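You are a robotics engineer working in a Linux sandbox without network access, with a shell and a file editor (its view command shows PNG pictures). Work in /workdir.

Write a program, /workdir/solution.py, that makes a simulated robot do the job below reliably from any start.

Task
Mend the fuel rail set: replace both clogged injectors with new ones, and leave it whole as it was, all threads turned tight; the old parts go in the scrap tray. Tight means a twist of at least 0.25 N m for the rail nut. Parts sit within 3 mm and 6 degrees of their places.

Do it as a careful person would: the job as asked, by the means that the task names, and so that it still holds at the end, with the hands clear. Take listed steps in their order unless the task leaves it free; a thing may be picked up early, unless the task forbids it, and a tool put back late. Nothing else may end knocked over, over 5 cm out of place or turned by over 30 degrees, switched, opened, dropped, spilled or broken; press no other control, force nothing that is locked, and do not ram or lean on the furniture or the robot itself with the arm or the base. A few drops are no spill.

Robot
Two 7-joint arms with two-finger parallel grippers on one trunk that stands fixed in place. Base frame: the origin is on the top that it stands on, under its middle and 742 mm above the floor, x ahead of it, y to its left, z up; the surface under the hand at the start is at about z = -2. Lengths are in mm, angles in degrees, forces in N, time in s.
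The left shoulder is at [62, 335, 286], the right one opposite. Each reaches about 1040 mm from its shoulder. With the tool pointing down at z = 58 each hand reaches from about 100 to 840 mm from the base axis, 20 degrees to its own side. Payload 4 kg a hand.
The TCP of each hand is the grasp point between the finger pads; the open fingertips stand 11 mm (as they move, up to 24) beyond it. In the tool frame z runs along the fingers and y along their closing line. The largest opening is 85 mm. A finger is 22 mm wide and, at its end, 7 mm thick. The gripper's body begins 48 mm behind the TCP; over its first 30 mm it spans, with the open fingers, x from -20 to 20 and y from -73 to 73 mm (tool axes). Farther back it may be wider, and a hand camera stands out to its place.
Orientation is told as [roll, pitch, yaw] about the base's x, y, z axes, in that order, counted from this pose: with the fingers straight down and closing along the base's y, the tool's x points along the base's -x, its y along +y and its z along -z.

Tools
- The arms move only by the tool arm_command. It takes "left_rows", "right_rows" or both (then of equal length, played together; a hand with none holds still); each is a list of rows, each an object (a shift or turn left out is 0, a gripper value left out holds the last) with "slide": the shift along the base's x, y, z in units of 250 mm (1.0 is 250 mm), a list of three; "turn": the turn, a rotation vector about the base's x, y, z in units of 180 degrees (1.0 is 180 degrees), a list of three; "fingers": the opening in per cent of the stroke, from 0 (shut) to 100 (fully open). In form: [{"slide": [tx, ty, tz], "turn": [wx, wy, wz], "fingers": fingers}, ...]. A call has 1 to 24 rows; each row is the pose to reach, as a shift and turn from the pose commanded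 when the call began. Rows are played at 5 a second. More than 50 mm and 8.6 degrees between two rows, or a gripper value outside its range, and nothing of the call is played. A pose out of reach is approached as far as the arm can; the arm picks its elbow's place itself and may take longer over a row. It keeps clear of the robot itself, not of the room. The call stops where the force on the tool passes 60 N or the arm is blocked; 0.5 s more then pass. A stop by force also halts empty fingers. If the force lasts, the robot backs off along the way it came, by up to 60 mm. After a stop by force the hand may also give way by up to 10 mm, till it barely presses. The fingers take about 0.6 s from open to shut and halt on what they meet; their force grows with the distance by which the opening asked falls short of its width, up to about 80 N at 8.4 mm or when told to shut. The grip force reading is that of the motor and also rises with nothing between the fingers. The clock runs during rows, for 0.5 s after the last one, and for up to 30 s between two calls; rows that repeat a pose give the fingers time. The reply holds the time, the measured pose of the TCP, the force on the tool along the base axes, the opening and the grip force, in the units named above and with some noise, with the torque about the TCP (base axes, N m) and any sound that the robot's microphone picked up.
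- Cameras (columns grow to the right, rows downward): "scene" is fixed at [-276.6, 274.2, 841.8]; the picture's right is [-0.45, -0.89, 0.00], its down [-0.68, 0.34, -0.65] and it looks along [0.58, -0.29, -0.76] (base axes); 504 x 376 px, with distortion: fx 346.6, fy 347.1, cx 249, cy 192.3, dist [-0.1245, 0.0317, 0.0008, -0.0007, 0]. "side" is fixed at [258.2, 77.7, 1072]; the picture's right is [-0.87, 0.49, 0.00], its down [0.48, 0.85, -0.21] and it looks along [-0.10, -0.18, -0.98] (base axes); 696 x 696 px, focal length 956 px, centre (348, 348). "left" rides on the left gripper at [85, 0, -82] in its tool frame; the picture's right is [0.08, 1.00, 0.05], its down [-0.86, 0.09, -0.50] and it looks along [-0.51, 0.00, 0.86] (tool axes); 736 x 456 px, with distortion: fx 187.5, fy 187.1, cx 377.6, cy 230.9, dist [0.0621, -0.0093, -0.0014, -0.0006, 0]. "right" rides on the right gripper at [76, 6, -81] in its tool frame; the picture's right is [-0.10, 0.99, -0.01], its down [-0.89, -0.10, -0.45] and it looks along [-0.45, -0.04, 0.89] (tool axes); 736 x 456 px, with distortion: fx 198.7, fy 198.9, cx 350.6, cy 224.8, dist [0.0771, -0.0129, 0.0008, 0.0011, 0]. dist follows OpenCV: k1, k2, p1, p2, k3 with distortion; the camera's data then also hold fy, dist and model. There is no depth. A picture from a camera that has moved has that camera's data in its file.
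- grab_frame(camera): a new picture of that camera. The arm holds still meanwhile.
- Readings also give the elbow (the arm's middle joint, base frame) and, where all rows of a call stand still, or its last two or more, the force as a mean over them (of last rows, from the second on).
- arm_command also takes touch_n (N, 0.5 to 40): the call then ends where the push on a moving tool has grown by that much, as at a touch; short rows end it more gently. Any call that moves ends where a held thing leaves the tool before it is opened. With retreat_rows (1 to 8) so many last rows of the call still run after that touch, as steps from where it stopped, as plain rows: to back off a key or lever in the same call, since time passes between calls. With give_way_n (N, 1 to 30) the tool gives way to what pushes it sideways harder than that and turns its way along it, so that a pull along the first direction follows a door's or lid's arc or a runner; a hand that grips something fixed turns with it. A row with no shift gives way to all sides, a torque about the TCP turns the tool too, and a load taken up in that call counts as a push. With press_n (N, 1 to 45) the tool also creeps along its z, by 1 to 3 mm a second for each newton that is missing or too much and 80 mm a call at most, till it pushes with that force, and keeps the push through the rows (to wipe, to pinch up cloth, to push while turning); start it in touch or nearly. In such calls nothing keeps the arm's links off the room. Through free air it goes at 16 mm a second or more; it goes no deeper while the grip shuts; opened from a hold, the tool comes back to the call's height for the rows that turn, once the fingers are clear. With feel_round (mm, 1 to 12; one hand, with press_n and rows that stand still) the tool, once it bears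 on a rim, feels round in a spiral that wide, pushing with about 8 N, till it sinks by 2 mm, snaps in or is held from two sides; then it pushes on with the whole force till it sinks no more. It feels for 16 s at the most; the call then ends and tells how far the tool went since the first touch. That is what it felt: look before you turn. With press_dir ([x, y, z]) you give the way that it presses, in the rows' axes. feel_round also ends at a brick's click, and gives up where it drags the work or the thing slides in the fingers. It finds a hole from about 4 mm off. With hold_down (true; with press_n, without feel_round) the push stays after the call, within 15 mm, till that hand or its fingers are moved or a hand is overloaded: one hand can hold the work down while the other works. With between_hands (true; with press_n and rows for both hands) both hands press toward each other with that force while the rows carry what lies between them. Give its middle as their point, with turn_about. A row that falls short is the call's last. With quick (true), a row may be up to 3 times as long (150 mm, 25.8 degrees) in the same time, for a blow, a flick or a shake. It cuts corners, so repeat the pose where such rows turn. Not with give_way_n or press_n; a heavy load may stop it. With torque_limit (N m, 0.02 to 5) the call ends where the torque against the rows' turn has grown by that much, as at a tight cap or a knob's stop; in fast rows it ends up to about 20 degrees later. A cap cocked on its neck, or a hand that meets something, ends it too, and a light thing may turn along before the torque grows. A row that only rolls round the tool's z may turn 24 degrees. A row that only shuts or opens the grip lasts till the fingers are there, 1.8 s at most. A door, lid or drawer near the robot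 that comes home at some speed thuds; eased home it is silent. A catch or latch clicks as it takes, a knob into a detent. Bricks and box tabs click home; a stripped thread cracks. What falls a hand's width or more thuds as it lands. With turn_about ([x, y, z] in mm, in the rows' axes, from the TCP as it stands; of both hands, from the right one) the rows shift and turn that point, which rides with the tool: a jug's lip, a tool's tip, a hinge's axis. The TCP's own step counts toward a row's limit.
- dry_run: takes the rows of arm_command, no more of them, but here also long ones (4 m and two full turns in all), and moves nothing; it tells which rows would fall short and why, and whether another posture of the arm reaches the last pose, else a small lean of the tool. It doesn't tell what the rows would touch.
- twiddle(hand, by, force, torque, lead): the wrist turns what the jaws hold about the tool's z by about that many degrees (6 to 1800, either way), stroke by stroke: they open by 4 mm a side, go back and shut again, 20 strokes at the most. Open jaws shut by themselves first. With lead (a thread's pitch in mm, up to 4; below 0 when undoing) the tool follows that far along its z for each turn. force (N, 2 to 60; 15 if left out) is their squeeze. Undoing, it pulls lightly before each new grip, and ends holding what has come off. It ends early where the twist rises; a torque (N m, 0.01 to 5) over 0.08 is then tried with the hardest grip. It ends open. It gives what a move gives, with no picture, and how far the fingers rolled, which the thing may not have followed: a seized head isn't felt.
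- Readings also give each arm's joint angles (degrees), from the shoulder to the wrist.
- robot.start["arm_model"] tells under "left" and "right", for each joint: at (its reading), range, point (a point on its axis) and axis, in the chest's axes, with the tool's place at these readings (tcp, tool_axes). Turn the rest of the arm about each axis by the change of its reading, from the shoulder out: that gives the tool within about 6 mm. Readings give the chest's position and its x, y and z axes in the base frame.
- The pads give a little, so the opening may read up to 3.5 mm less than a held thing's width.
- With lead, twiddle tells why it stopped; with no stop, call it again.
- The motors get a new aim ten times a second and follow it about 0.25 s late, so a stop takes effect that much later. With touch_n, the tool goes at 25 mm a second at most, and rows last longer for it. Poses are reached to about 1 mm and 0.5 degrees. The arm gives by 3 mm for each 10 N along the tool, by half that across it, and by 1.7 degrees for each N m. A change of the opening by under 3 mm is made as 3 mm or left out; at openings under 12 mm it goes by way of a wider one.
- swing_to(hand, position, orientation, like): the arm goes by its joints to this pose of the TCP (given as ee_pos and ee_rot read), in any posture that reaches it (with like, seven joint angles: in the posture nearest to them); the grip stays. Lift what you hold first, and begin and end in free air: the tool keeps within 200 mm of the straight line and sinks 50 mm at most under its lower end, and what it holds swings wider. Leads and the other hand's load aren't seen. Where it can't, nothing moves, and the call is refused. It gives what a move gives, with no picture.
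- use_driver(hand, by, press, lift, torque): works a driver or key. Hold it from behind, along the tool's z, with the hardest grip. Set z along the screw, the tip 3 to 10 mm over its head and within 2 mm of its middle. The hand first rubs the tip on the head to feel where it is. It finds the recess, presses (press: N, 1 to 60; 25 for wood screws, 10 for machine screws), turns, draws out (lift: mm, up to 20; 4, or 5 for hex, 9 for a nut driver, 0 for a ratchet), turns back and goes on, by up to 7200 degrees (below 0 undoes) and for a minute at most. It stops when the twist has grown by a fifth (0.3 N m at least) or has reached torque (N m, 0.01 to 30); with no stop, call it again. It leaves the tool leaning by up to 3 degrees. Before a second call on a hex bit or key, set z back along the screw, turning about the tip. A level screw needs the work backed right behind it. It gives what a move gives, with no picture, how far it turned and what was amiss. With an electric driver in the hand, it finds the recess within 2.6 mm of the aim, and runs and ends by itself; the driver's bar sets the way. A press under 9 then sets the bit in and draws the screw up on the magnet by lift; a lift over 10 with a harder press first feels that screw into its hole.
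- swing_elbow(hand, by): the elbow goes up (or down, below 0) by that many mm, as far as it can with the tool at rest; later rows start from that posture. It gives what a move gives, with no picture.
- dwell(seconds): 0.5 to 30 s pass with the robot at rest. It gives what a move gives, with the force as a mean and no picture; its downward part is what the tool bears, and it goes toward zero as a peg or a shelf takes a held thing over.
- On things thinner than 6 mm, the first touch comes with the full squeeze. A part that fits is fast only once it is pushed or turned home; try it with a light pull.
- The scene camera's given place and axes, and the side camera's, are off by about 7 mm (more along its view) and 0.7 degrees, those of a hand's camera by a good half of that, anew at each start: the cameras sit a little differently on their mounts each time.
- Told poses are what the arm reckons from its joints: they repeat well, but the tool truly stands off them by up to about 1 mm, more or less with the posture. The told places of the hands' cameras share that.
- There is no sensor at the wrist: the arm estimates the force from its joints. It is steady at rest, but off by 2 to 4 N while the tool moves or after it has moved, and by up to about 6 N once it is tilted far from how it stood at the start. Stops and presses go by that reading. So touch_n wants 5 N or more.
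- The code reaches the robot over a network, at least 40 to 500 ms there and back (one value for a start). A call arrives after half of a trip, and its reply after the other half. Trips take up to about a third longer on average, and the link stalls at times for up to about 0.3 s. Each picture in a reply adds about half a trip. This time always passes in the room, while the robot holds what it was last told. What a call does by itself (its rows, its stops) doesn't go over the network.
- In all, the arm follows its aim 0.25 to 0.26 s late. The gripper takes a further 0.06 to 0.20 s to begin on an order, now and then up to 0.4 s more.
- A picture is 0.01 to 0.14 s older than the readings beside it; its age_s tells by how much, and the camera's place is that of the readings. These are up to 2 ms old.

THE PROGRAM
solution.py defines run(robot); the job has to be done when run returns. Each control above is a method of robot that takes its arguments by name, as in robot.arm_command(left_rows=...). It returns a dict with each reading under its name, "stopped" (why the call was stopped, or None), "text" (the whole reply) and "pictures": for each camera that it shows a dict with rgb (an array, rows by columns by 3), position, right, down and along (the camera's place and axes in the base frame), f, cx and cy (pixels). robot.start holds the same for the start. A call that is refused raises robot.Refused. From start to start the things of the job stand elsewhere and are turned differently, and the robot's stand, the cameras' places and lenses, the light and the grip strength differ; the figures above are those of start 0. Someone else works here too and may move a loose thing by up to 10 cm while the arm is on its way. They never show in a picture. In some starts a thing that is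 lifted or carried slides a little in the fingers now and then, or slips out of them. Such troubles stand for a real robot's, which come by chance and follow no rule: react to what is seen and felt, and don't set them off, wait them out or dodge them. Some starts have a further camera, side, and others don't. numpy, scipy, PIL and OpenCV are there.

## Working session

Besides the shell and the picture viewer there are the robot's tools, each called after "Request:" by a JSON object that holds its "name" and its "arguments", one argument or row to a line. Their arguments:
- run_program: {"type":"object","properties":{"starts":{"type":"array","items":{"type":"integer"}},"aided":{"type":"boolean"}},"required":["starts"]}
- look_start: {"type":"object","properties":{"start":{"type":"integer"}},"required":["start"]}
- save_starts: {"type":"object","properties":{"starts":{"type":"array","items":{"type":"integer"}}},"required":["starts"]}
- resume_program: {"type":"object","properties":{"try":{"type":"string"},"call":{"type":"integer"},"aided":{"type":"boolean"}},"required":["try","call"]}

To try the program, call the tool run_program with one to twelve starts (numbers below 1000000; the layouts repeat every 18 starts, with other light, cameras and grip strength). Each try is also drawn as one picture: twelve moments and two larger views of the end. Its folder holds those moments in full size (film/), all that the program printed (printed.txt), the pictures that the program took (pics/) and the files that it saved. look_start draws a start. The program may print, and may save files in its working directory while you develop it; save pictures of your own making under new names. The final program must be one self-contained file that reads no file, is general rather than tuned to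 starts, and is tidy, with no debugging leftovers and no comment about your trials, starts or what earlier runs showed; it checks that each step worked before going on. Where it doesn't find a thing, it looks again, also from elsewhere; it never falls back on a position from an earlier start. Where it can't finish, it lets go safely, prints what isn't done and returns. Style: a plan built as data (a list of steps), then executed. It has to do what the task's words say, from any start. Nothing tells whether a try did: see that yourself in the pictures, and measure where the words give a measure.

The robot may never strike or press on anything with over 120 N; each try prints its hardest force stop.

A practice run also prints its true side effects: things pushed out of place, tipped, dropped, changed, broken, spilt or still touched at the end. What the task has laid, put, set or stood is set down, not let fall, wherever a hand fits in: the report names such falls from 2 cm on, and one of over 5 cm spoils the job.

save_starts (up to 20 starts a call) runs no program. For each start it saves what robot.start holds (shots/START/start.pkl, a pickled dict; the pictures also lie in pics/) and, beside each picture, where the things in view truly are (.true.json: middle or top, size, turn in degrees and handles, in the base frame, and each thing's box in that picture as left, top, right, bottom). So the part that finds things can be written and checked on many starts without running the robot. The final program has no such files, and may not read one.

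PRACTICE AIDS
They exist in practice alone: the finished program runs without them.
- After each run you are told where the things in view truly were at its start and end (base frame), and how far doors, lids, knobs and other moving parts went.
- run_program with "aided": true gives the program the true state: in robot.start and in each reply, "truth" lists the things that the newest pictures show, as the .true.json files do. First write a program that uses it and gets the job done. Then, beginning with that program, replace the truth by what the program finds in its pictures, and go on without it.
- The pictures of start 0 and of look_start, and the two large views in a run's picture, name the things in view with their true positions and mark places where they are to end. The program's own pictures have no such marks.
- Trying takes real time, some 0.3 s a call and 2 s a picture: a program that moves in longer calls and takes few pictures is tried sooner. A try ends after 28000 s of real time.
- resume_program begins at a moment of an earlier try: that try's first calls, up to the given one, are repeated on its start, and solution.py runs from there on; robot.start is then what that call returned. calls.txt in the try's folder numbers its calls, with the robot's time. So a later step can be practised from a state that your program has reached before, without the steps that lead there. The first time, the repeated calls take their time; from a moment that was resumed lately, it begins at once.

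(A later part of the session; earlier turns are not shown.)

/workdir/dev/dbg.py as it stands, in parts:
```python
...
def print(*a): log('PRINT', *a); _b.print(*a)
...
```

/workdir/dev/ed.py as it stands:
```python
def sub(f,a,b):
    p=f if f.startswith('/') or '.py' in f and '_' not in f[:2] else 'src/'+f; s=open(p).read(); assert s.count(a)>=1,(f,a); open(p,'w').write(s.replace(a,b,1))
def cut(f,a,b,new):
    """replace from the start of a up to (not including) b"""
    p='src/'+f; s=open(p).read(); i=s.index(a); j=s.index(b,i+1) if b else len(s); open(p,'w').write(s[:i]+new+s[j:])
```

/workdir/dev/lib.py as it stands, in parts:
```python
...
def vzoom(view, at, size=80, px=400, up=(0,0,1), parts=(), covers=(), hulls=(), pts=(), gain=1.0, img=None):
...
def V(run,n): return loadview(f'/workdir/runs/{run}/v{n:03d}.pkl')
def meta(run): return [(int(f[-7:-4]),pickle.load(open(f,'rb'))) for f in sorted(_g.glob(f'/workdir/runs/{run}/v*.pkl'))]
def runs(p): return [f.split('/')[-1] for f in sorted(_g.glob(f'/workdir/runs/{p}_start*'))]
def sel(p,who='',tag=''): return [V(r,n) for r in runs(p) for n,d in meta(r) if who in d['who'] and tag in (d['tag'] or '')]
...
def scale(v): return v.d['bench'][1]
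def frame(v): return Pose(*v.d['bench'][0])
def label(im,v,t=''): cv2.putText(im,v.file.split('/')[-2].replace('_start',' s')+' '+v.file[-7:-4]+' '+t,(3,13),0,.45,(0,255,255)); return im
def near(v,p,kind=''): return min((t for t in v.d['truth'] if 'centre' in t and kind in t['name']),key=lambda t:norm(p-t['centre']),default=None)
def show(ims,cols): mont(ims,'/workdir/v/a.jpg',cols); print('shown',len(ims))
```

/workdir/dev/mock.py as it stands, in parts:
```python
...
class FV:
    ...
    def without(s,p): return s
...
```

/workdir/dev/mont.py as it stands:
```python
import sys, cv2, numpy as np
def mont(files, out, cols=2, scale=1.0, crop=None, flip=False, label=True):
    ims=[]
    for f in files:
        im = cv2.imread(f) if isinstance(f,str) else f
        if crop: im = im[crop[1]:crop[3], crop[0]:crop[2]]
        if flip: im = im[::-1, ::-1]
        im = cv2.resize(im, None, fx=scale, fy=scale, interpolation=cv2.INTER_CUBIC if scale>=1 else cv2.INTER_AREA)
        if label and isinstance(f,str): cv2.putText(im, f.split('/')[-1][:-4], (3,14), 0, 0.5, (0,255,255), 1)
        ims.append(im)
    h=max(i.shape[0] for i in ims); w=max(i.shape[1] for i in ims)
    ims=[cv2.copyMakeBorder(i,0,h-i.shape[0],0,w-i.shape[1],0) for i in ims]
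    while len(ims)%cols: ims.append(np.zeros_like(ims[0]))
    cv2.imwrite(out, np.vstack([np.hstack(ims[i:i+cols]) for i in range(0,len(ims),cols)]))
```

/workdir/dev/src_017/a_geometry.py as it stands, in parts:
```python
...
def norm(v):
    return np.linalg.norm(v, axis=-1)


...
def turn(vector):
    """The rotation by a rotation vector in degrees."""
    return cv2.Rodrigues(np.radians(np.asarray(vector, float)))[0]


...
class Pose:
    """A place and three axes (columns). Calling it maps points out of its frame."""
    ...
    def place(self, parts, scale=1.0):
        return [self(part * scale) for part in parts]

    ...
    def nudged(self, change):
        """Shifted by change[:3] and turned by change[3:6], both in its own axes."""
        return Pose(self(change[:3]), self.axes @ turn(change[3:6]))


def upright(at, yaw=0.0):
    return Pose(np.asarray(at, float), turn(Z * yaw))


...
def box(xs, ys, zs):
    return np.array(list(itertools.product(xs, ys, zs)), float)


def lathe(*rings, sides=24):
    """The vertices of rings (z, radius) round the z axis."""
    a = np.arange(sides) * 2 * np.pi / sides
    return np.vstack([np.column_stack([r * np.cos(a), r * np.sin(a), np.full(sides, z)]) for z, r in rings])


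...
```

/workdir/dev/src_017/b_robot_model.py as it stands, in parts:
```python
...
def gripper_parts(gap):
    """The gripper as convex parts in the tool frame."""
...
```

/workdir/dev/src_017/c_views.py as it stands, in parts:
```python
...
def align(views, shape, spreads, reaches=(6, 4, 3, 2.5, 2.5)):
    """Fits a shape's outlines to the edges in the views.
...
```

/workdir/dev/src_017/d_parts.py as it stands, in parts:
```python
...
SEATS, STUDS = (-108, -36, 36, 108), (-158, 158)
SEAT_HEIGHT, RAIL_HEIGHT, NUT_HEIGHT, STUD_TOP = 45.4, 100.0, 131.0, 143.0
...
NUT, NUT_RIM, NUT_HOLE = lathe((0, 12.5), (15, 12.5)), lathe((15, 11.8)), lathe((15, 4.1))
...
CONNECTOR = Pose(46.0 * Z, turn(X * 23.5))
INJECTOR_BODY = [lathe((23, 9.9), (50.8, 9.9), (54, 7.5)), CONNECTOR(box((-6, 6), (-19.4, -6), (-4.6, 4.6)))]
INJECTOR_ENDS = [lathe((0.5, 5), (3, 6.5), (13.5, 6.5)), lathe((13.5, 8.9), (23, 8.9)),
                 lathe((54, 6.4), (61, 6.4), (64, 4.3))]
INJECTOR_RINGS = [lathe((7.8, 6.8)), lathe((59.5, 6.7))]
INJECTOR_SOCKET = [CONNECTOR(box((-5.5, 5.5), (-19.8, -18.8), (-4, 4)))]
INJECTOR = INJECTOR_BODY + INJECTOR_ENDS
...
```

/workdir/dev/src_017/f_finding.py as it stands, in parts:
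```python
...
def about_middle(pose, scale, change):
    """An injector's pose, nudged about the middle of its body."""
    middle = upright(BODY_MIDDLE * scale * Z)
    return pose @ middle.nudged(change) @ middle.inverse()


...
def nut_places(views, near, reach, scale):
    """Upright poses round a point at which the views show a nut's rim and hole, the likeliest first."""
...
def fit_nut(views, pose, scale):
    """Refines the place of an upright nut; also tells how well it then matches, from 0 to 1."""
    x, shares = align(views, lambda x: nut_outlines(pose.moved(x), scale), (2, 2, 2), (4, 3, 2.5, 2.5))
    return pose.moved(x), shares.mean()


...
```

View /workdir/v/a.jpg

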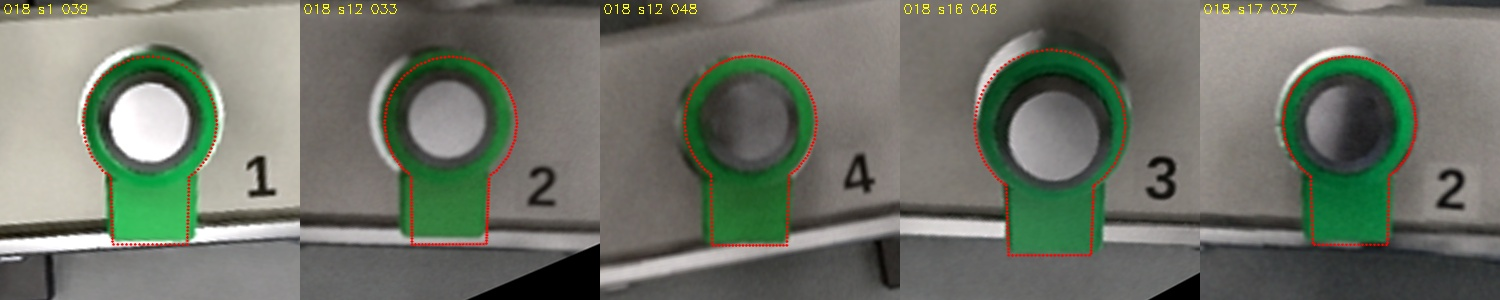

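```bash
cd /workdir/dev; cat > t7.py <<'E'
from lib import *
def shape(P,s,x):
    w,L,h,zc,tl,r,zb=np.array([7,18.8,4.6,46,23.5,9.9,23])+x
    C=Pose(zc*Z,turn(X*tl)); body=P.place([lathe((zb,r),(50.8,r),(54,7.5)),C(box((-w,w),(-L,-6),(-h,h)))],s); ends=P.place(INJECTOR_ENDS,s)
    return [('green',body,ends+P.place([C(box((-5.5,5.5),(-L-.4,-L+.6),(-4,4)))],s)),('any',ends,body),('line',P.place(INJECTOR_RINGS,s),body+ends)]
R=[]
for v in sel('018','look_at_seat')[::2]:
    s=scale(v); F=frame(v); P=min((F@upright(np.array([x,0,SEAT_HEIGHT])*s) for x in SEATS),key=lambda P:norm((P.at-v.camera.at)[:2]))
    P=upright(P.at,near(v,P(32*Z))['yaw'])
    x,sh=align([v],lambda x:shape(P.nudged((x[0],x[1],0,0,0,x[2])),s,np.array([x[3],x[4],0,0,0,x[5],0]))[:1],(2,2,5,1,1,1)); R.append(x)
print(np.median(R,0),np.std(R,0)); R=[]
for r in runs('017')+runs('018'):
    M=meta(r)
    for i,(n,d) in enumerate(M[2:],2):
        if 'check_grip' in d['who'] and 'look_between' in M[i-1][1]['who']:
            a,b,c=V(r,n-2),V(r,n-1),V(r,n); s=scale(c); P=a.tool@Pose(*c.d['held'][c.hand][1]); b=b.without(a.tool.place(gripper_parts(a.gap)))
            x,sh=align([b],lambda x:shape(about_middle(P,s,x),s,x[6:]),(1,1,1,2,2,3,.01,1,1,1,4,.5,1)); R.append(x[6:])
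print(len(R),np.median(R,0),np.std(R,0))
E
python3 t7.py
```

```text
[-0.11  0.34 -0.17 -0.11  0.27 -0.04] [0.35 0.44 0.59 0.09 0.23 0.12]
16 [-0.    0.1  -0.32  0.08  0.03 -0.18 -0.  ] [0.   0.17 0.19 0.19 0.54 0.11 0.13]
```

```bash
cd /workdir/dev; python3 - <<'E'
from ed import *
sub('d_parts.py','box((-6, 6), (-19.4, -6), (-4.6, 4.6))','box((-6.9, 6.9), (-19, -6), (-4.4, 4.4))')
sub('d_parts.py','(-19.8, -18.8)','(-19.4, -18.4)')
E
grep "SEE nut find" ../runs/018_start*/log.txt | sed 's/  */ /g; s/.*018_//; s/log.txt: *[0-9.]* //; s/SEE.*err//; s/yaw.*//; s/cpu.*//' | tr '\n' ' '; cat > t7.py <<'E'
from lib import *
ims=[]
for r in ('018_start4','018_start6','018_start8'):
    VV=[V(r,n) for n,d in meta(r) if 'look_at_nut' in d['who']][-3:]
    for v in VV:
        s=scale(v); F=frame(v); P=min((F@upright(np.array([x,0,NUT_HEIGHT])*s) for x in STUDS),key=lambda P:norm((P.at-v.tool.at)[:2]))
        ims.append(label(vzoom(v,P(12*s*Z),50,200,gain=1.1,pts=P(NUT_RIM*s)),v))
    print(nut_places(VV,P.at,35,s)[:1], fit_nut(VV,P,s)[1])
show(ims,9)
E
python3 t7.py
```

```text
start1/#38  [ 0.4 0.2 -0. ]  start1/#128  [-0.3 0.6 0.3]  start10/#38  [ 0. 0.1 -0.7]  start10/#110  [ 0.3 1. -0.8]  start12/#39  [ 0.7 -0.5 -0. ]  start12/#124  [-0.7 0.5 0.7]  start14/#40  [ 0. -0.1 -0.4]  start14/#121  [-0.7 -0.8 0.4]  start15/#39  [-0.1 -0. 0.1]  start15/#117  [-0.2 -0.1 -0.1]  start16/#39  [-0.2 -0.4 1.2]  start16/#110  [-0.2 -0.5 0.7]  start16/#476  [-0.2 -1.5 1.9]  start16/#504  [-0.8 -0. 0.7]  start16/#552  [-0.8 -0. 0.9]  start16/#573  [-1. -0.1 0.3]  start16/#585  [-1. -0. 1.2]  start16/#624  [-0.7 -1.3 1.9]  start16/#669  [-0.7 -1.1 1.9]  start17/#38  [ 0.2 -0.6 1.5]  start17/#116  [-0.4 0.1 1.1]  start4/#42  [ 0.1 -0.1 -0.3]  start4/#132 SEE nut find NONE  start4/#146 SEE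 nut find NONE  start5/#38  [-0.6 -0. 1.1]  start5/#114  [ 0.7 -0.6 0.2]  start6/#40  [ 0.1 -0.5 0.3]  start6/#110 SEE nut find NONE  start6/#124 SEE nut find NONE  start8/#38  [ 0.5 0.1 -0.9]  start8/#113  [-1.2 -0.7 -0.5]  start8/#538  [ 0.2 -0.6 -2.2]  start8/#575  [ 0.1 -0.6 -0.9]  start8/#633 SEE nut find NONE  start9/#43  [ 0.3 -0.3 -0.1]  start9/#123  [-0.1 0.1 0.3]  [] 0.8198611961624822
[] 0.4131907308377897
[Pose(at=array([306.5 ,  51.09, 113.99]), axes=array([[1., 0., 0.],
       [0., 1., 0.],
       [0., 0., 1.]]))] 0.8851981351981352
shown 9
```

View /workdir/v/a.jpg

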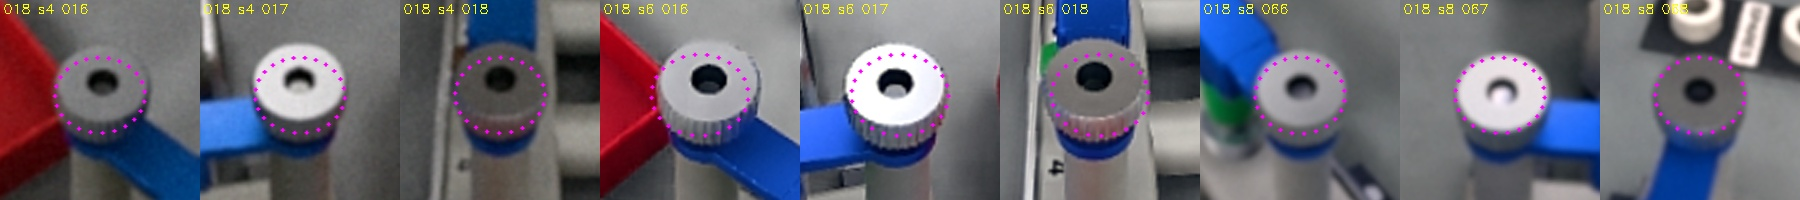

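```bash
cd /workdir/dev; wc -l src/*.py; cat src/a_geometry.py src/b_robot_model.py
```

```text
  158 src/a_geometry.py
   68 src/b_robot_model.py
  267 src/c_views.py
   40 src/d_parts.py
  339 src/e_hands.py
  245 src/f_finding.py
  202 src/g_bench.py
  295 src/h_worker.py
  300 src/i_steps.py
 1914 total
"""Mends the fuel rail set: nuts and rail off, clogged injectors out, new ones in, rail and nuts back on.

Lengths are in mm and angles in degrees. Part sizes are nominal; the set's own scale is measured.
"""
import copy
import functools
import itertools
from dataclasses import dataclass

import cv2
import numpy as np
from scipy.ndimage import map_coordinates
from scipy.optimize import least_squares
from scipy.spatial import ConvexHull
from scipy.spatial.transform import Rotation

# ---------------------------------------------------------------- geometry

X, Y, Z = np.eye(3)
ORIGIN = np.zeros(3)
DOWN = np.diag([-1.0, 1.0, -1.0])


class Trouble(Exception):
    """A step has not worked."""


def norm(v):
    return np.linalg.norm(v, axis=-1)


def unit(v):
    return np.asarray(v, float) / np.maximum(norm(v), 1e-12)[..., None]


def turn(vector):
    """The rotation by a rotation vector in degrees."""
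    return cv2.Rodrigues(np.radians(np.asarray(vector, float)))[0]


def turn_vector(axes):
    return Rotation.from_matrix(axes).as_rotvec(degrees=True)


def heading(v):
    return np.degrees(np.arctan2(v[1], v[0]))


def angle_between(a, b):
    return np.degrees(np.arccos(np.clip(unit(a) @ unit(b), -1, 1)))


def wrap(angle):
    return (angle + 180) % 360 - 180


def axes_from(z, x):
    """Axes with this z, and with x as near to the given one as can be."""
    z = unit(z)
    x = unit(x - z * (x @ z))
    return np.column_stack([x, np.cross(z, x), z])


@dataclass(frozen=True, eq=False)
class Pose:
    """A place and three axes (columns). Calling it maps points out of its frame."""
    at: np.ndarray
    axes: np.ndarray

    def __call__(self, points):
        return np.asarray(points, float) @ self.axes.T + self.at

    def __matmul__(self, other):
        return Pose(self(other.at), self.axes @ other.axes)

    def place(self, parts, scale=1.0):
        return [self(part * scale) for part in parts]

    def local(self, points):
        return (np.asarray(points, float) - self.at) @ self.axes

    def inverse(self):
        return Pose(self.local(ORIGIN), self.axes.T)

    def moved(self, shift):
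        return Pose(self.at + shift, self.axes)

    def turned(self, vector):
        return Pose(self.at, turn(vector) @ self.axes)

    def backed(self, distance):
        """Drawn back along its own z."""
        return self.moved(-distance * self.axes[:, 2])

    def way_to(self, other):
        """The shift and the rotation vector that lead to another pose."""
        return other.at - self.at, turn_vector(other.axes @ self.axes.T)

    def nudged(self, change):
        """Shifted by change[:3] and turned by change[3:6], both in its own axes."""
        return Pose(self(change[:3]), self.axes @ turn(change[3:6]))


def upright(at, yaw=0.0):
    return Pose(np.asarray(at, float), turn(Z * yaw))


def from_above(at, facing):
    """The pose of a tool that points down, with its camera toward this heading."""
    return Pose(np.asarray(at, float), axes_from(-Z, turn(Z * facing) @ X))


def box(xs, ys, zs):
    return np.array(list(itertools.product(xs, ys, zs)), float)


def lathe(*rings, sides=24):
    """The vertices of rings (z, radius) round the z axis."""
    a = np.arange(sides) * 2 * np.pi / sides
    return np.vstack([np.column_stack([r * np.cos(a), r * np.sin(a), np.full(sides, z)]) for z, r in rings])


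def rod(start, end, radius):
    along = np.subtract(end, start, dtype=float)
    pose = Pose(np.asarray(start, float), axes_from(along, np.eye(3)[abs(along).argmin()]))
    return pose(lathe((0, radius), (norm(along), radius), sides=12))


def wireframe(parts, spacing):
    """Points along the edges and face diagonals of convex parts."""
    points = []
    for part in parts:
        edges = {edge for face in ConvexHull(part).simplices for edge in itertools.combinations(sorted(face), 2)}
        points += [part] + [np.linspace(part[a], part[b], int(norm(part[a] - part[b]) / spacing) + 2)[1:-1]
                            for a, b in edges]
    return np.vstack(points)


class Solid:
    """Convex parts, given by their vertices, to which distances can be measured."""

    def __init__(self, parts):
        self.parts = list(parts)
        self.faces = [np.unique(ConvexHull(part).equations.round(5), axis=0) for part in self.parts]
        self.lows, self.highs = (np.array([bound(part, axis=0) for part in self.parts]) for bound in (np.min, np.max))

    def clearance(self, points, enough=60.0):
        """The least distance of the points, negative inside; off edges and corners it errs on the short side."""
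        points = np.ascontiguousarray(points.T)
        apart = np.maximum(self.lows - points.max(1), points.min(1) - self.highs).max(1)
        for k in np.argsort(apart):
            if apart[k] >= enough:
                break
            outside = np.maximum(self.lows[k, :, None] - points, points - self.highs[k, :, None]).max(0)
            near = outside < enough
            beyond = (self.faces[k][:, :3] @ points[:, near] + self.faces[k][:, 3:]).max(0)
            enough = np.maximum(beyond, outside[near]).min(initial=enough)
        return float(enough)
# ---------------------------------------------------------------- the robot's shape

OPEN = 85.3
SHOULDER = np.array([60.0, 330.0, 285.6])
UPPER_ARM, FOREARM, HAND_LENGTH = 420.8, 314.4, 309.5
JOINTS_EASY = np.array([(-120, 120), (-60, 90), (-1, 1), (25, 134), (-100, 100), (28, 100), (-110, 110)])
JOINTS_POSSIBLE = np.array([(-165, 165), (-110, 120), (-2, 2), (10, 142), (-150, 150), (12, 113), (-150, 150)])
JOINT_LEVERS = np.array([1, 1, 0, 0.8, 0.5, 0.6, 0.25])
WRIST_PARTS = [lathe((-135, 40), (-350, 50), sides=12), box((30, 74), (-47, 47), (-170, -133)),
               box((30, 115), (-24, 24), (-128, -68))]
STAND_PARTS = ([lathe((-15, 60), (135, 60)), box((-115, 0), (-36, 36), (85, 135)), rod((-20, 0, 100), (-100, 0, 750), 32)]
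               + [part + SHOULDER * (1, side, 0) for side in (-1, 1)
                  for part in (box((-52, 52), (-52, 52), (-15, 6)), lathe((0, 48), (200, 48), (250, 58), (335, 58)))])


def fingertip(gap):
    """How far the fingertips stand beyond the TCP at this opening."""
    return np.sqrt(57.15 ** 2 - (gap / 2 - 5.4) ** 2) - 32.3


def gripper_parts(gap):
    """The gripper as convex parts in the tool frame."""
    h, t = gap / 2, fingertip(gap)
    knuckle = box((-13.5, 13.5), (h + 21, h + 31), (t - 55, t - 46))
    hinge = box((-19.5, 19.5), (h + 1, h + 13), (t - 50, t - 39))
    finger = [box((-11, 11), (h, h + 7), (t - 38, t)),
              box((-7.5, 7.5), (h + 6, h + 14), (t - 42, t - 5)),
              np.vstack([knuckle, hinge * (0.7, 1, 1)]),
              np.vstack([knuckle, box((-13.5, 13.5), (50, 63 + h / 8), (-68 - h / 2, -60 - h / 2))]),
              np.vstack([hinge, box((-19.5, 19.5), (7, 19), (-83, -72))])]
    return finger + [part * (1, -1, 1) for part in finger] + [lathe((-60, 30), (-75, 40), (-135, 40), sides=12)]


@functools.lru_cache(maxsize=None)
def hand_points(gap):
    """Points all over the gripper, its camera and the wrist, in the tool frame."""
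    return np.vstack([wireframe(gripper_parts(gap), 12), wireframe(WRIST_PARTS, 30)])


def joints_for(side, tool):
    """The joint angles that give a tool pose with the elbow up (side: 1 left, -1 right)."""
    wrist = tool.backed(HAND_LENGTH).at - SHOULDER * (1, side, 1)
    bend = np.arccos(np.clip((wrist @ wrist - UPPER_ARM ** 2 - FOREARM ** 2) / (2 * UPPER_ARM * FOREARM), -1, 1))
    lean = np.arctan2(norm(wrist[:2]), wrist[2]) - np.arctan2(FOREARM * np.sin(bend), UPPER_ARM + FOREARM * np.cos(bend))
    m = (turn(Z * heading(wrist)) @ turn(Y * np.degrees(lean + bend))).T @ tool.axes * (-1, -1, 1)
    rest = [lean, 0, bend, side * np.arctan2(m[1, 2], m[0, 2]), np.arccos(np.clip(m[2, 2], -1, 1)),
            side * np.arctan2(m[2, 1], -m[2, 0])]
    return np.array([-side * heading(wrist), *np.degrees(rest)])


def tool_for(side, joints):
    """The inverse of joints_for."""
    upper = turn(Z * -side * joints[0]) @ turn(Y * joints[1])
    fore = upper @ turn(Y * joints[3])
    axes = fore @ turn(Z * side * joints[4]) @ turn(Y * joints[5]) @ turn(Z * (side * joints[6] + 180))
    wrist = SHOULDER * (1, side, 1) + UPPER_ARM * upper[:, 2] + FOREARM * fore[:, 2]
    return Pose(wrist + HAND_LENGTH * axes[:, 2], axes)


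def elbow_for(side, tool):
    joints = joints_for(side, tool)
    return SHOULDER * (1, side, 1) + turn(Z * -side * joints[0]) @ turn(Y * joints[1]) @ (UPPER_ARM * Z)


def strain(side, tool):
    """0 for an easy posture, 1 more for each joint that is close to its end, infinite out of reach."""
    shares = ((joints_for(side, tool)[:, None] - JOINTS_EASY) / (JOINTS_POSSIBLE - JOINTS_EASY)).max(1).clip(0)
    return np.inf if shares.max() > 1 else float(shares @ shares)
```

```bash
cd /workdir/dev; cat src/c_views.py src/d_parts.py
```

```text
# ---------------------------------------------------------------- pictures

# A tint is a linear mix of r, g and b; a pixel has it where the mix passes a share of its brightness.
TINTS = {"green": ((-0.75, 1, -0.25), 0.5), "blue": ((-0.7, -0.3, 1), 0.5), "red": ((1, -0.8, -0.2), 0.9),
         "dark": ((-1 / 3, -1 / 3, -1 / 3), 0.0), "light": ((1 / 3, 1 / 3, 1 / 3), 0.0)}


def sample(image, pixels):
    """The image's values at these pixels, zero outside it."""
    return map_coordinates(image, [pixels[..., 1], pixels[..., 0]], order=1, output=np.float32)


def paint(canvas, pixels, value=1):
    """Fills the convex hull of the pixels."""
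    if len(pixels) > 2:
        cv2.fillConvexPoly(canvas, cv2.convexHull(np.round(pixels * 8).astype(np.int32)), value, shift=3)
    return canvas


def camera_of(picture):
    return Pose(np.array(picture["position"], float),
                Rotation.from_matrix(np.column_stack([picture[k] for k in ("right", "down", "along")])).as_matrix())


class View:
    """A white-balanced picture with its camera. `clear` is 1 where no gripper is in the way."""

    def __init__(self, picture, camera):
        self.camera, self.tool = camera, None
        self.focal = np.array([picture["f"], picture.get("fy", picture["f"])])
        self.centre = np.array([picture["cx"], picture["cy"]])
        self.dist = np.array(picture.get("dist", np.zeros(5)), float)
        rgb = np.asarray(picture["rgb"], np.float32)
        some = rgb[::4, ::4].reshape(-1, 3) + 1
        some = some[some.mean(1) > np.percentile(some.mean(1), 30)]
        some = some / some.mean(1, keepdims=True)
        greyish = some[np.ptp(some, axis=1) <= np.percentile(np.ptp(some, axis=1), 60)]
        self.rgb = rgb / np.median(greyish, axis=0)
        self.clear = np.ones(rgb.shape[:2], np.uint8)
        self.tints, self.masks = {}, {}

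    def project(self, points):
        """The pixels of points; those far outside the lens's field are put well outside the picture."""
        c = self.camera.local(points)
        depth = np.maximum(c[..., 2], np.hypot(c[..., 0], c[..., 1]) / 12 + 1e-9)
        x, y = c[..., 0] / depth, c[..., 1] / depth
        k1, k2, p1, p2, k3 = self.dist
        r = x * x + y * y
        s = np.minimum(r, 5.0)
        gain = 1 + s * (k1 + s * (k2 + s * k3))
        bent = [x * gain + 2 * p1 * x * y + p2 * (r + 2 * x * x), y * gain + p1 * (r + 2 * y * y) + 2 * p2 * x * y]
        return np.stack(bent, -1) * self.focal + self.centre

    def rays(self, pixels):
        flat = ((np.asarray(pixels, float) - self.centre) / self.focal).reshape(-1, 1, 2)
        flat = cv2.undistortPoints(flat, np.eye(3), self.dist)[:, 0]
        rays = unit(np.column_stack([flat, np.ones(len(flat))])) @ self.camera.axes.T
        return rays.reshape(np.shape(pixels)[:-1] + (3,))

    def hit(self, pixels, height):
        """Where the pixels' rays meet a level plane."""
        rays = self.rays(pixels)
        return self.camera.at + rays * ((height - self.camera.at[2]) / np.minimum(rays[..., 2:], -1e-3))

    def pixel_size(self, point):
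        """About how many mm a pixel spans at this point."""
        return max(self.camera.local(point)[2], 1.0) / self.focal[0]

    def shows(self, points):
        return sample(self.clear, self.project(np.atleast_2d(points))) > 0.99

    def without(self, parts):
        """The same view, with what these parts cover left out."""
        covered = np.zeros_like(self.clear)
        for part in parts:
            points = wireframe([part], 40) if np.ptp(part, axis=0).max() > 150 else part
            paint(covered, self.project(points[unit(self.camera.local(points))[:, 2] > 0.2]))
        view = copy.copy(self)
        view.clear = self.clear * (cv2.dilate(covered, np.ones((3, 3), np.uint8)) == 0)
        return view

    def seen_from(self, frame):
        """The same view, with its camera given in another frame."""
        view = copy.copy(self)
        view.camera = frame.inverse() @ self.camera
        return view

    def tint(self, name):
        if name not in self.tints:
            self.tints[name] = cv2.GaussianBlur(self.rgb @ np.float32(TINTS[name][0]), (0, 0), 0.6)
        return self.tints[name]

    def mask(self, name):
        if name not in self.masks:
            self.masks[name] = self.tint(name) > 4 + TINTS[name][1] * self.tint("light")
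        return self.masks[name] & self.clear


class Chart:
    """A grid of points on a level plane, on which several views can be compared."""

    def __init__(self, xs, ys, height, step):
        self.step = step
        self.points = np.stack(np.meshgrid(np.arange(*xs, step), np.arange(*ys, step), [height], indexing="ij"), -1)[:, :, 0]

    @classmethod
    def around(cls, point, reach, step):
        return cls((point[0] - reach, point[0] + reach), (point[1] - reach, point[1] + reach), point[2], step)

    def votes(self, views, mask_of):
        """For each point, the share of the views showing it whose mask holds there."""
        hits, seen = 0.0, 0.0
        for view in views:
            pixels = view.project(self.points)
            hits, seen = hits + sample(mask_of(view), pixels), seen + sample(view.clear, pixels)
        return hits / np.maximum(seen, 1)

    def patches(self, mask, least, most=np.inf):
        """The points of each connected patch with an area (mm2) between the bounds, the largest first."""
        count, labels, stats, _ = cv2.connectedComponentsWithStats(mask.astype(np.uint8))
        areas = stats[:, cv2.CC_STAT_AREA] * self.step ** 2
        return [self.points[labels == k] for k in np.argsort(-areas) if k and least <= areas[k] <= most]


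def contrast(views, places, pale, dark):
    """For each place, how much lighter (as a logarithm) the views show it at the pale offsets than at the dark ones."""
    total, count = 0.0, 0.5
    for view in views:
        light, means, weight = np.log(view.tint("light") + 10) * view.clear, [], 1.0
        for offsets in (pale, dark):
            pixels = view.project(places[:, None] + offsets)
            seen = sample(view.clear, pixels).mean(1)
            means.append(sample(light, pixels).mean(1) / np.maximum(seen, 1e-3))
            weight = weight * seen
        total, count = total + weight * (means[0] - means[1]), count + weight
    return total / count


def rectangle(points):
    """The smallest level rectangle round points: its pose, with x along its longer side, and its size."""
    centre, size, yaw = cv2.minAreaRect(np.float32(points[:, :2]))
    return upright((*centre, points[0, 2]), yaw + 90 * (size[1] > size[0])), sorted(size, reverse=True)


def hidden(points, eye, cover):
    """Which points a convex part hides from an eye."""
    faces = ConvexHull(cover).equations
    at_eye, at_points = faces[:, :3] @ eye + faces[:, 3], points @ faces[:, :3].T + faces[:, 3]
    crossings = at_eye / (at_eye - at_points + 1e-12)
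    enters = np.where(at_eye > at_points, crossings, 0).max(1)
    leaves = np.where(at_eye > at_points, np.inf, crossings).min(1)
    return (enters < leaves) & (enters < 1 - 1 / norm(points - eye))


def outline(view, parts, covers=()):
    """Points along the outline of convex parts: weights over their vertices, and outward normals.

    Stretches within another part, or behind one of the covers, are left out.
    """
    def polygon(vertices):
        pixels = view.project(vertices)
        order = cv2.convexHull(pixels.astype(np.float32), returnPoints=False)[:, 0]
        sides = pixels[np.roll(order, -1)] - pixels[order]
        normals = unit(sides[:, ::-1] * (1, -1))
        return order, norm(sides), normals, (normals * pixels[order]).sum(1)

    vertices = np.vstack(parts)
    polygons = [polygon(part) for part in parts]
    weights, normals, owners, first = [], [], [], 0
    for k, (order, lengths, outward, _) in enumerate(polygons):
        ends = np.cumsum(lengths)
        along = np.linspace(0, ends[-1], int(np.clip(ends[-1] / 1.5, 16, 240)), endpoint=False) + 1e-6
        side = np.minimum(np.searchsorted(ends, along), len(order) - 1)
        rest = (ends[side] - along) / np.maximum(lengths[side], 1e-9)
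        weight = np.zeros((len(along), len(vertices)))
        weight[np.arange(len(along)), first + order[side]] = rest
        weight[np.arange(len(along)), first + np.roll(order, -1)[side]] += 1 - rest
        weights.append(weight)
        normals.append(outward[side])
        owners.append(np.full(len(along), k))
        first += len(parts[k])
    weights, normals, owners = np.vstack(weights), np.vstack(normals), np.concatenate(owners)
    points = weights @ vertices
    pixels = view.project(points)
    keep = (sample(view.clear, pixels + normals) > 0.99) & (sample(view.clear, pixels - normals) > 0.99)
    for k, (_, _, outward, offsets) in enumerate(polygons):
        keep &= (owners == k) | (((pixels + normals) @ outward.T - offsets).max(1) > 0.7)
    for cover in covers:
        keep &= ~hidden(points, view.camera.at, cover)
    return weights[keep], normals[keep]


def falls(view, tint, pixels, normals):
    """By how much a tint falls along the normals; "any" takes any change of colour, "line" a dark line."""
    def at(name, offset):
        return sample(view.tint(name), pixels + offset * normals)

    if tint == "line":
        return np.minimum(at("light", -1.8), at("light", 1.8)) - at("light", 0)
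    if tint == "any":
        return np.sqrt(sum((at(name, -0.8) - at(name, 0.8)) ** 2 for name in ("light", "blue", "red")))
    return at(tint, -0.8) - at(tint, 0.8)


def find_edges(view, tint, pixels, normals, reach):
    """Where the tint falls most steeply along each normal, within reach pixels, and by how much."""
    steps = np.arange(-reach, reach + 0.01, 0.25)
    fall = falls(view, tint, pixels[:, None] + normals[:, None] * steps[:, None], normals[:, None])
    peak = (fall * (1 - 0.3 * (steps / reach) ** 2)).argmax(1)
    strength = fall[np.arange(len(peak)), peak]
    weight = np.clip(fall - 0.6 * strength[:, None], 1e-9, None) * (abs(steps - steps[peak][:, None]) < 1.6)
    return pixels + normals * ((weight * steps).sum(1) / weight.sum(1))[:, None], strength


def align(views, shape, spreads, reaches=(6, 4, 3, 2.5, 2.5)):
    """Fits a shape's outlines to the edges in the views.

    shape(x) lists (tint, parts, covers); each x is expected within its spread of zero.
    Returns x and, for each outline, the share of it that then lies on an edge.
    """
    spreads = np.array(spreads, float)
    x = np.zeros(len(spreads))
    shares = np.zeros(len(shape(x)))
    for reach in reaches:
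        shapes = [shape(x)] + [shape(x + step) for step in np.diag(spreads * 1e-3)]
        slopes, misses, strengths, owners = [], [], [], []
        for (k, (tint, parts, covers)), view in itertools.product(enumerate(shapes[0]), views):
            weights, normals = outline(view, parts, covers)
            if len(weights) < 4:
                continue
            pixels = view.project(weights @ np.array([np.vstack(version[k][1]) for version in shapes]))
            edges, strength = find_edges(view, tint, pixels[0], normals, reach)
            slopes.append(((pixels[1:] - pixels[0]) * normals).sum(2).T * 1e3)
            misses.append(((edges - pixels[0]) * normals).sum(1))
            strengths.append(np.clip(strength / max(np.percentile(strength, 60), 8.0), 0, 1))
            owners += [k] * len(weights)
        if not slopes:
            break
        slopes, misses, strengths = np.vstack(slopes), np.concatenate(misses), np.concatenate(strengths)
        change = np.zeros(len(x))
        for slack in np.geomspace(reach / 2, reach / 6, 5):
            weighted = slopes.T * strengths ** 2 / (1 + ((misses - slopes @ change) / slack) ** 2)
            change = np.linalg.solve(weighted @ slopes + np.eye(len(x)), weighted @ misses - x / spreads)
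        x = x + change * spreads
        on_edge = (abs(misses - slopes @ change) < 1.0) & (strengths > 0.35)
        shares = np.bincount(owners, on_edge, len(shares)) / np.maximum(np.bincount(owners, None, len(shares)), 1)
    return x, shares


def overlap(views, tint, parts, covers=()):
    """How well the parts cover the patch of a tint where they are, from 0 to 1."""
    middle, both, either = np.vstack(parts).mean(0), 0, 1
    for view in views:
        pixels = view.project(np.vstack(parts))
        span = 1.4 * np.ptp(pixels, axis=0).max()
        corner = (pixels.min(0) + pixels.max(0) - span) / 2
        grid = corner + np.dstack(np.meshgrid(np.arange(96), np.arange(96))) * span / 96
        drawn = np.zeros((96, 96), np.uint8)
        for part in parts:
            paint(drawn, (view.project(part) - corner) * 96 / span)
        for cover in covers:
            if norm(cover.mean(0) - view.camera.at) < norm(middle - view.camera.at):
                paint(drawn, (view.project(cover) - corner) * 96 / span, 2)
        counted = (drawn < 2) & (sample(view.clear, grid) > 0.99)
        seen = sample(view.mask(tint), grid)[counted] > 0.5
        both, either = both + np.sum(seen & (drawn[counted] > 0)), either + np.sum(seen | (drawn[counted] > 0))
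    return both / either
# ---------------------------------------------------------------- the parts' shapes

# The manifold's frame: on the table between the studs, x along the row, y toward the plenum.
SEATS, STUDS = (-108, -36, 36, 108), (-158, 158)
SEAT_HEIGHT, RAIL_HEIGHT, NUT_HEIGHT, STUD_TOP = 45.4, 100.0, 131.0, 143.0
MANIFOLD = ([box((-176, 176), (-25, 25), (0, 42)), rod((-130, 103, 38), (125, 103, 38), 27),
             box((124, 130), (75, 131), (0, 68))]
            + [rod((x, 0, 43), (x, 0, 58), 14) for x in SEATS]
            + [rod((x, 26, 24), (x, 84, 40), 15) for x in SEATS]
            + [part + (x, 0, 0) for x in STUDS for part in (
                box((-20, 20), (-50, 50), (0, 4)), box((-6, 6), (-45, 45), (4, 8)),
                rod((0, 0, 43), (0, 0, 126), 10), rod((0, 0, 126), (0, 0, STUD_TOP), 3))])

# The rail, from the middle of its cups' rims.
RAIL_TUBE = box((-130, 130), (-11, 11), (13, 31))
RAIL_EARS = [part for x in STUDS for part in (box((0.82 * x, x), (-8, 8), (26, 31)),
                                              lathe((26, 11), (31, 11)) + (x, 0, 0))]
RAIL_CUPS = [lathe((0, 10), (13, 10)) + (x, 0, 0) for x in SEATS]
RAIL_VALVE = lathe((31, 6), (46, 6))
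RAIL = [RAIL_TUBE, *RAIL_EARS, *RAIL_CUPS, RAIL_VALVE]

# A nut, from its underside.
NUT, NUT_RIM, NUT_HOLE = lathe((0, 12.5), (15, 12.5)), lathe((15, 11.8)), lathe((15, 4.1))

# An injector, from the tip of its nozzle, with the connector toward -y.
CONNECTOR = Pose(46.0 * Z, turn(X * 23.5))
INJECTOR_BODY = [lathe((23, 9.9), (50.8, 9.9), (54, 7.5)), CONNECTOR(box((-6.9, 6.9), (-19, -6), (-4.4, 4.4)))]
INJECTOR_ENDS = [lathe((0.5, 5), (3, 6.5), (13.5, 6.5)), lathe((13.5, 8.9), (23, 8.9)),
                 lathe((54, 6.4), (61, 6.4), (64, 4.3))]
INJECTOR_RINGS = [lathe((7.8, 6.8)), lathe((59.5, 6.7))]
INJECTOR_SOCKET = [CONNECTOR(box((-5.5, 5.5), (-19.4, -18.4), (-4, 4)))]
INJECTOR = INJECTOR_BODY + INJECTOR_ENDS
BODY_MIDDLE = 39.0

# The spares holder, from the table under its middle.
HOLDER = [box((-24, 24), (-59, 59), (0, 4))] + [lathe((4, 14), (21, 14)) + (0, y, 0) for y in (-32, 32)]

# The leaflet's stand, from the middle of its front edge; x runs from -1 to 1 over its width.
LEAFLET = np.vstack([box((-1, 1), (-8, 215), (0,)), box((-1, 1), (150, 215), (297,))])
LEAFLET_LEAN, LEAFLET_WIDTH = 28.0, 430.0
```

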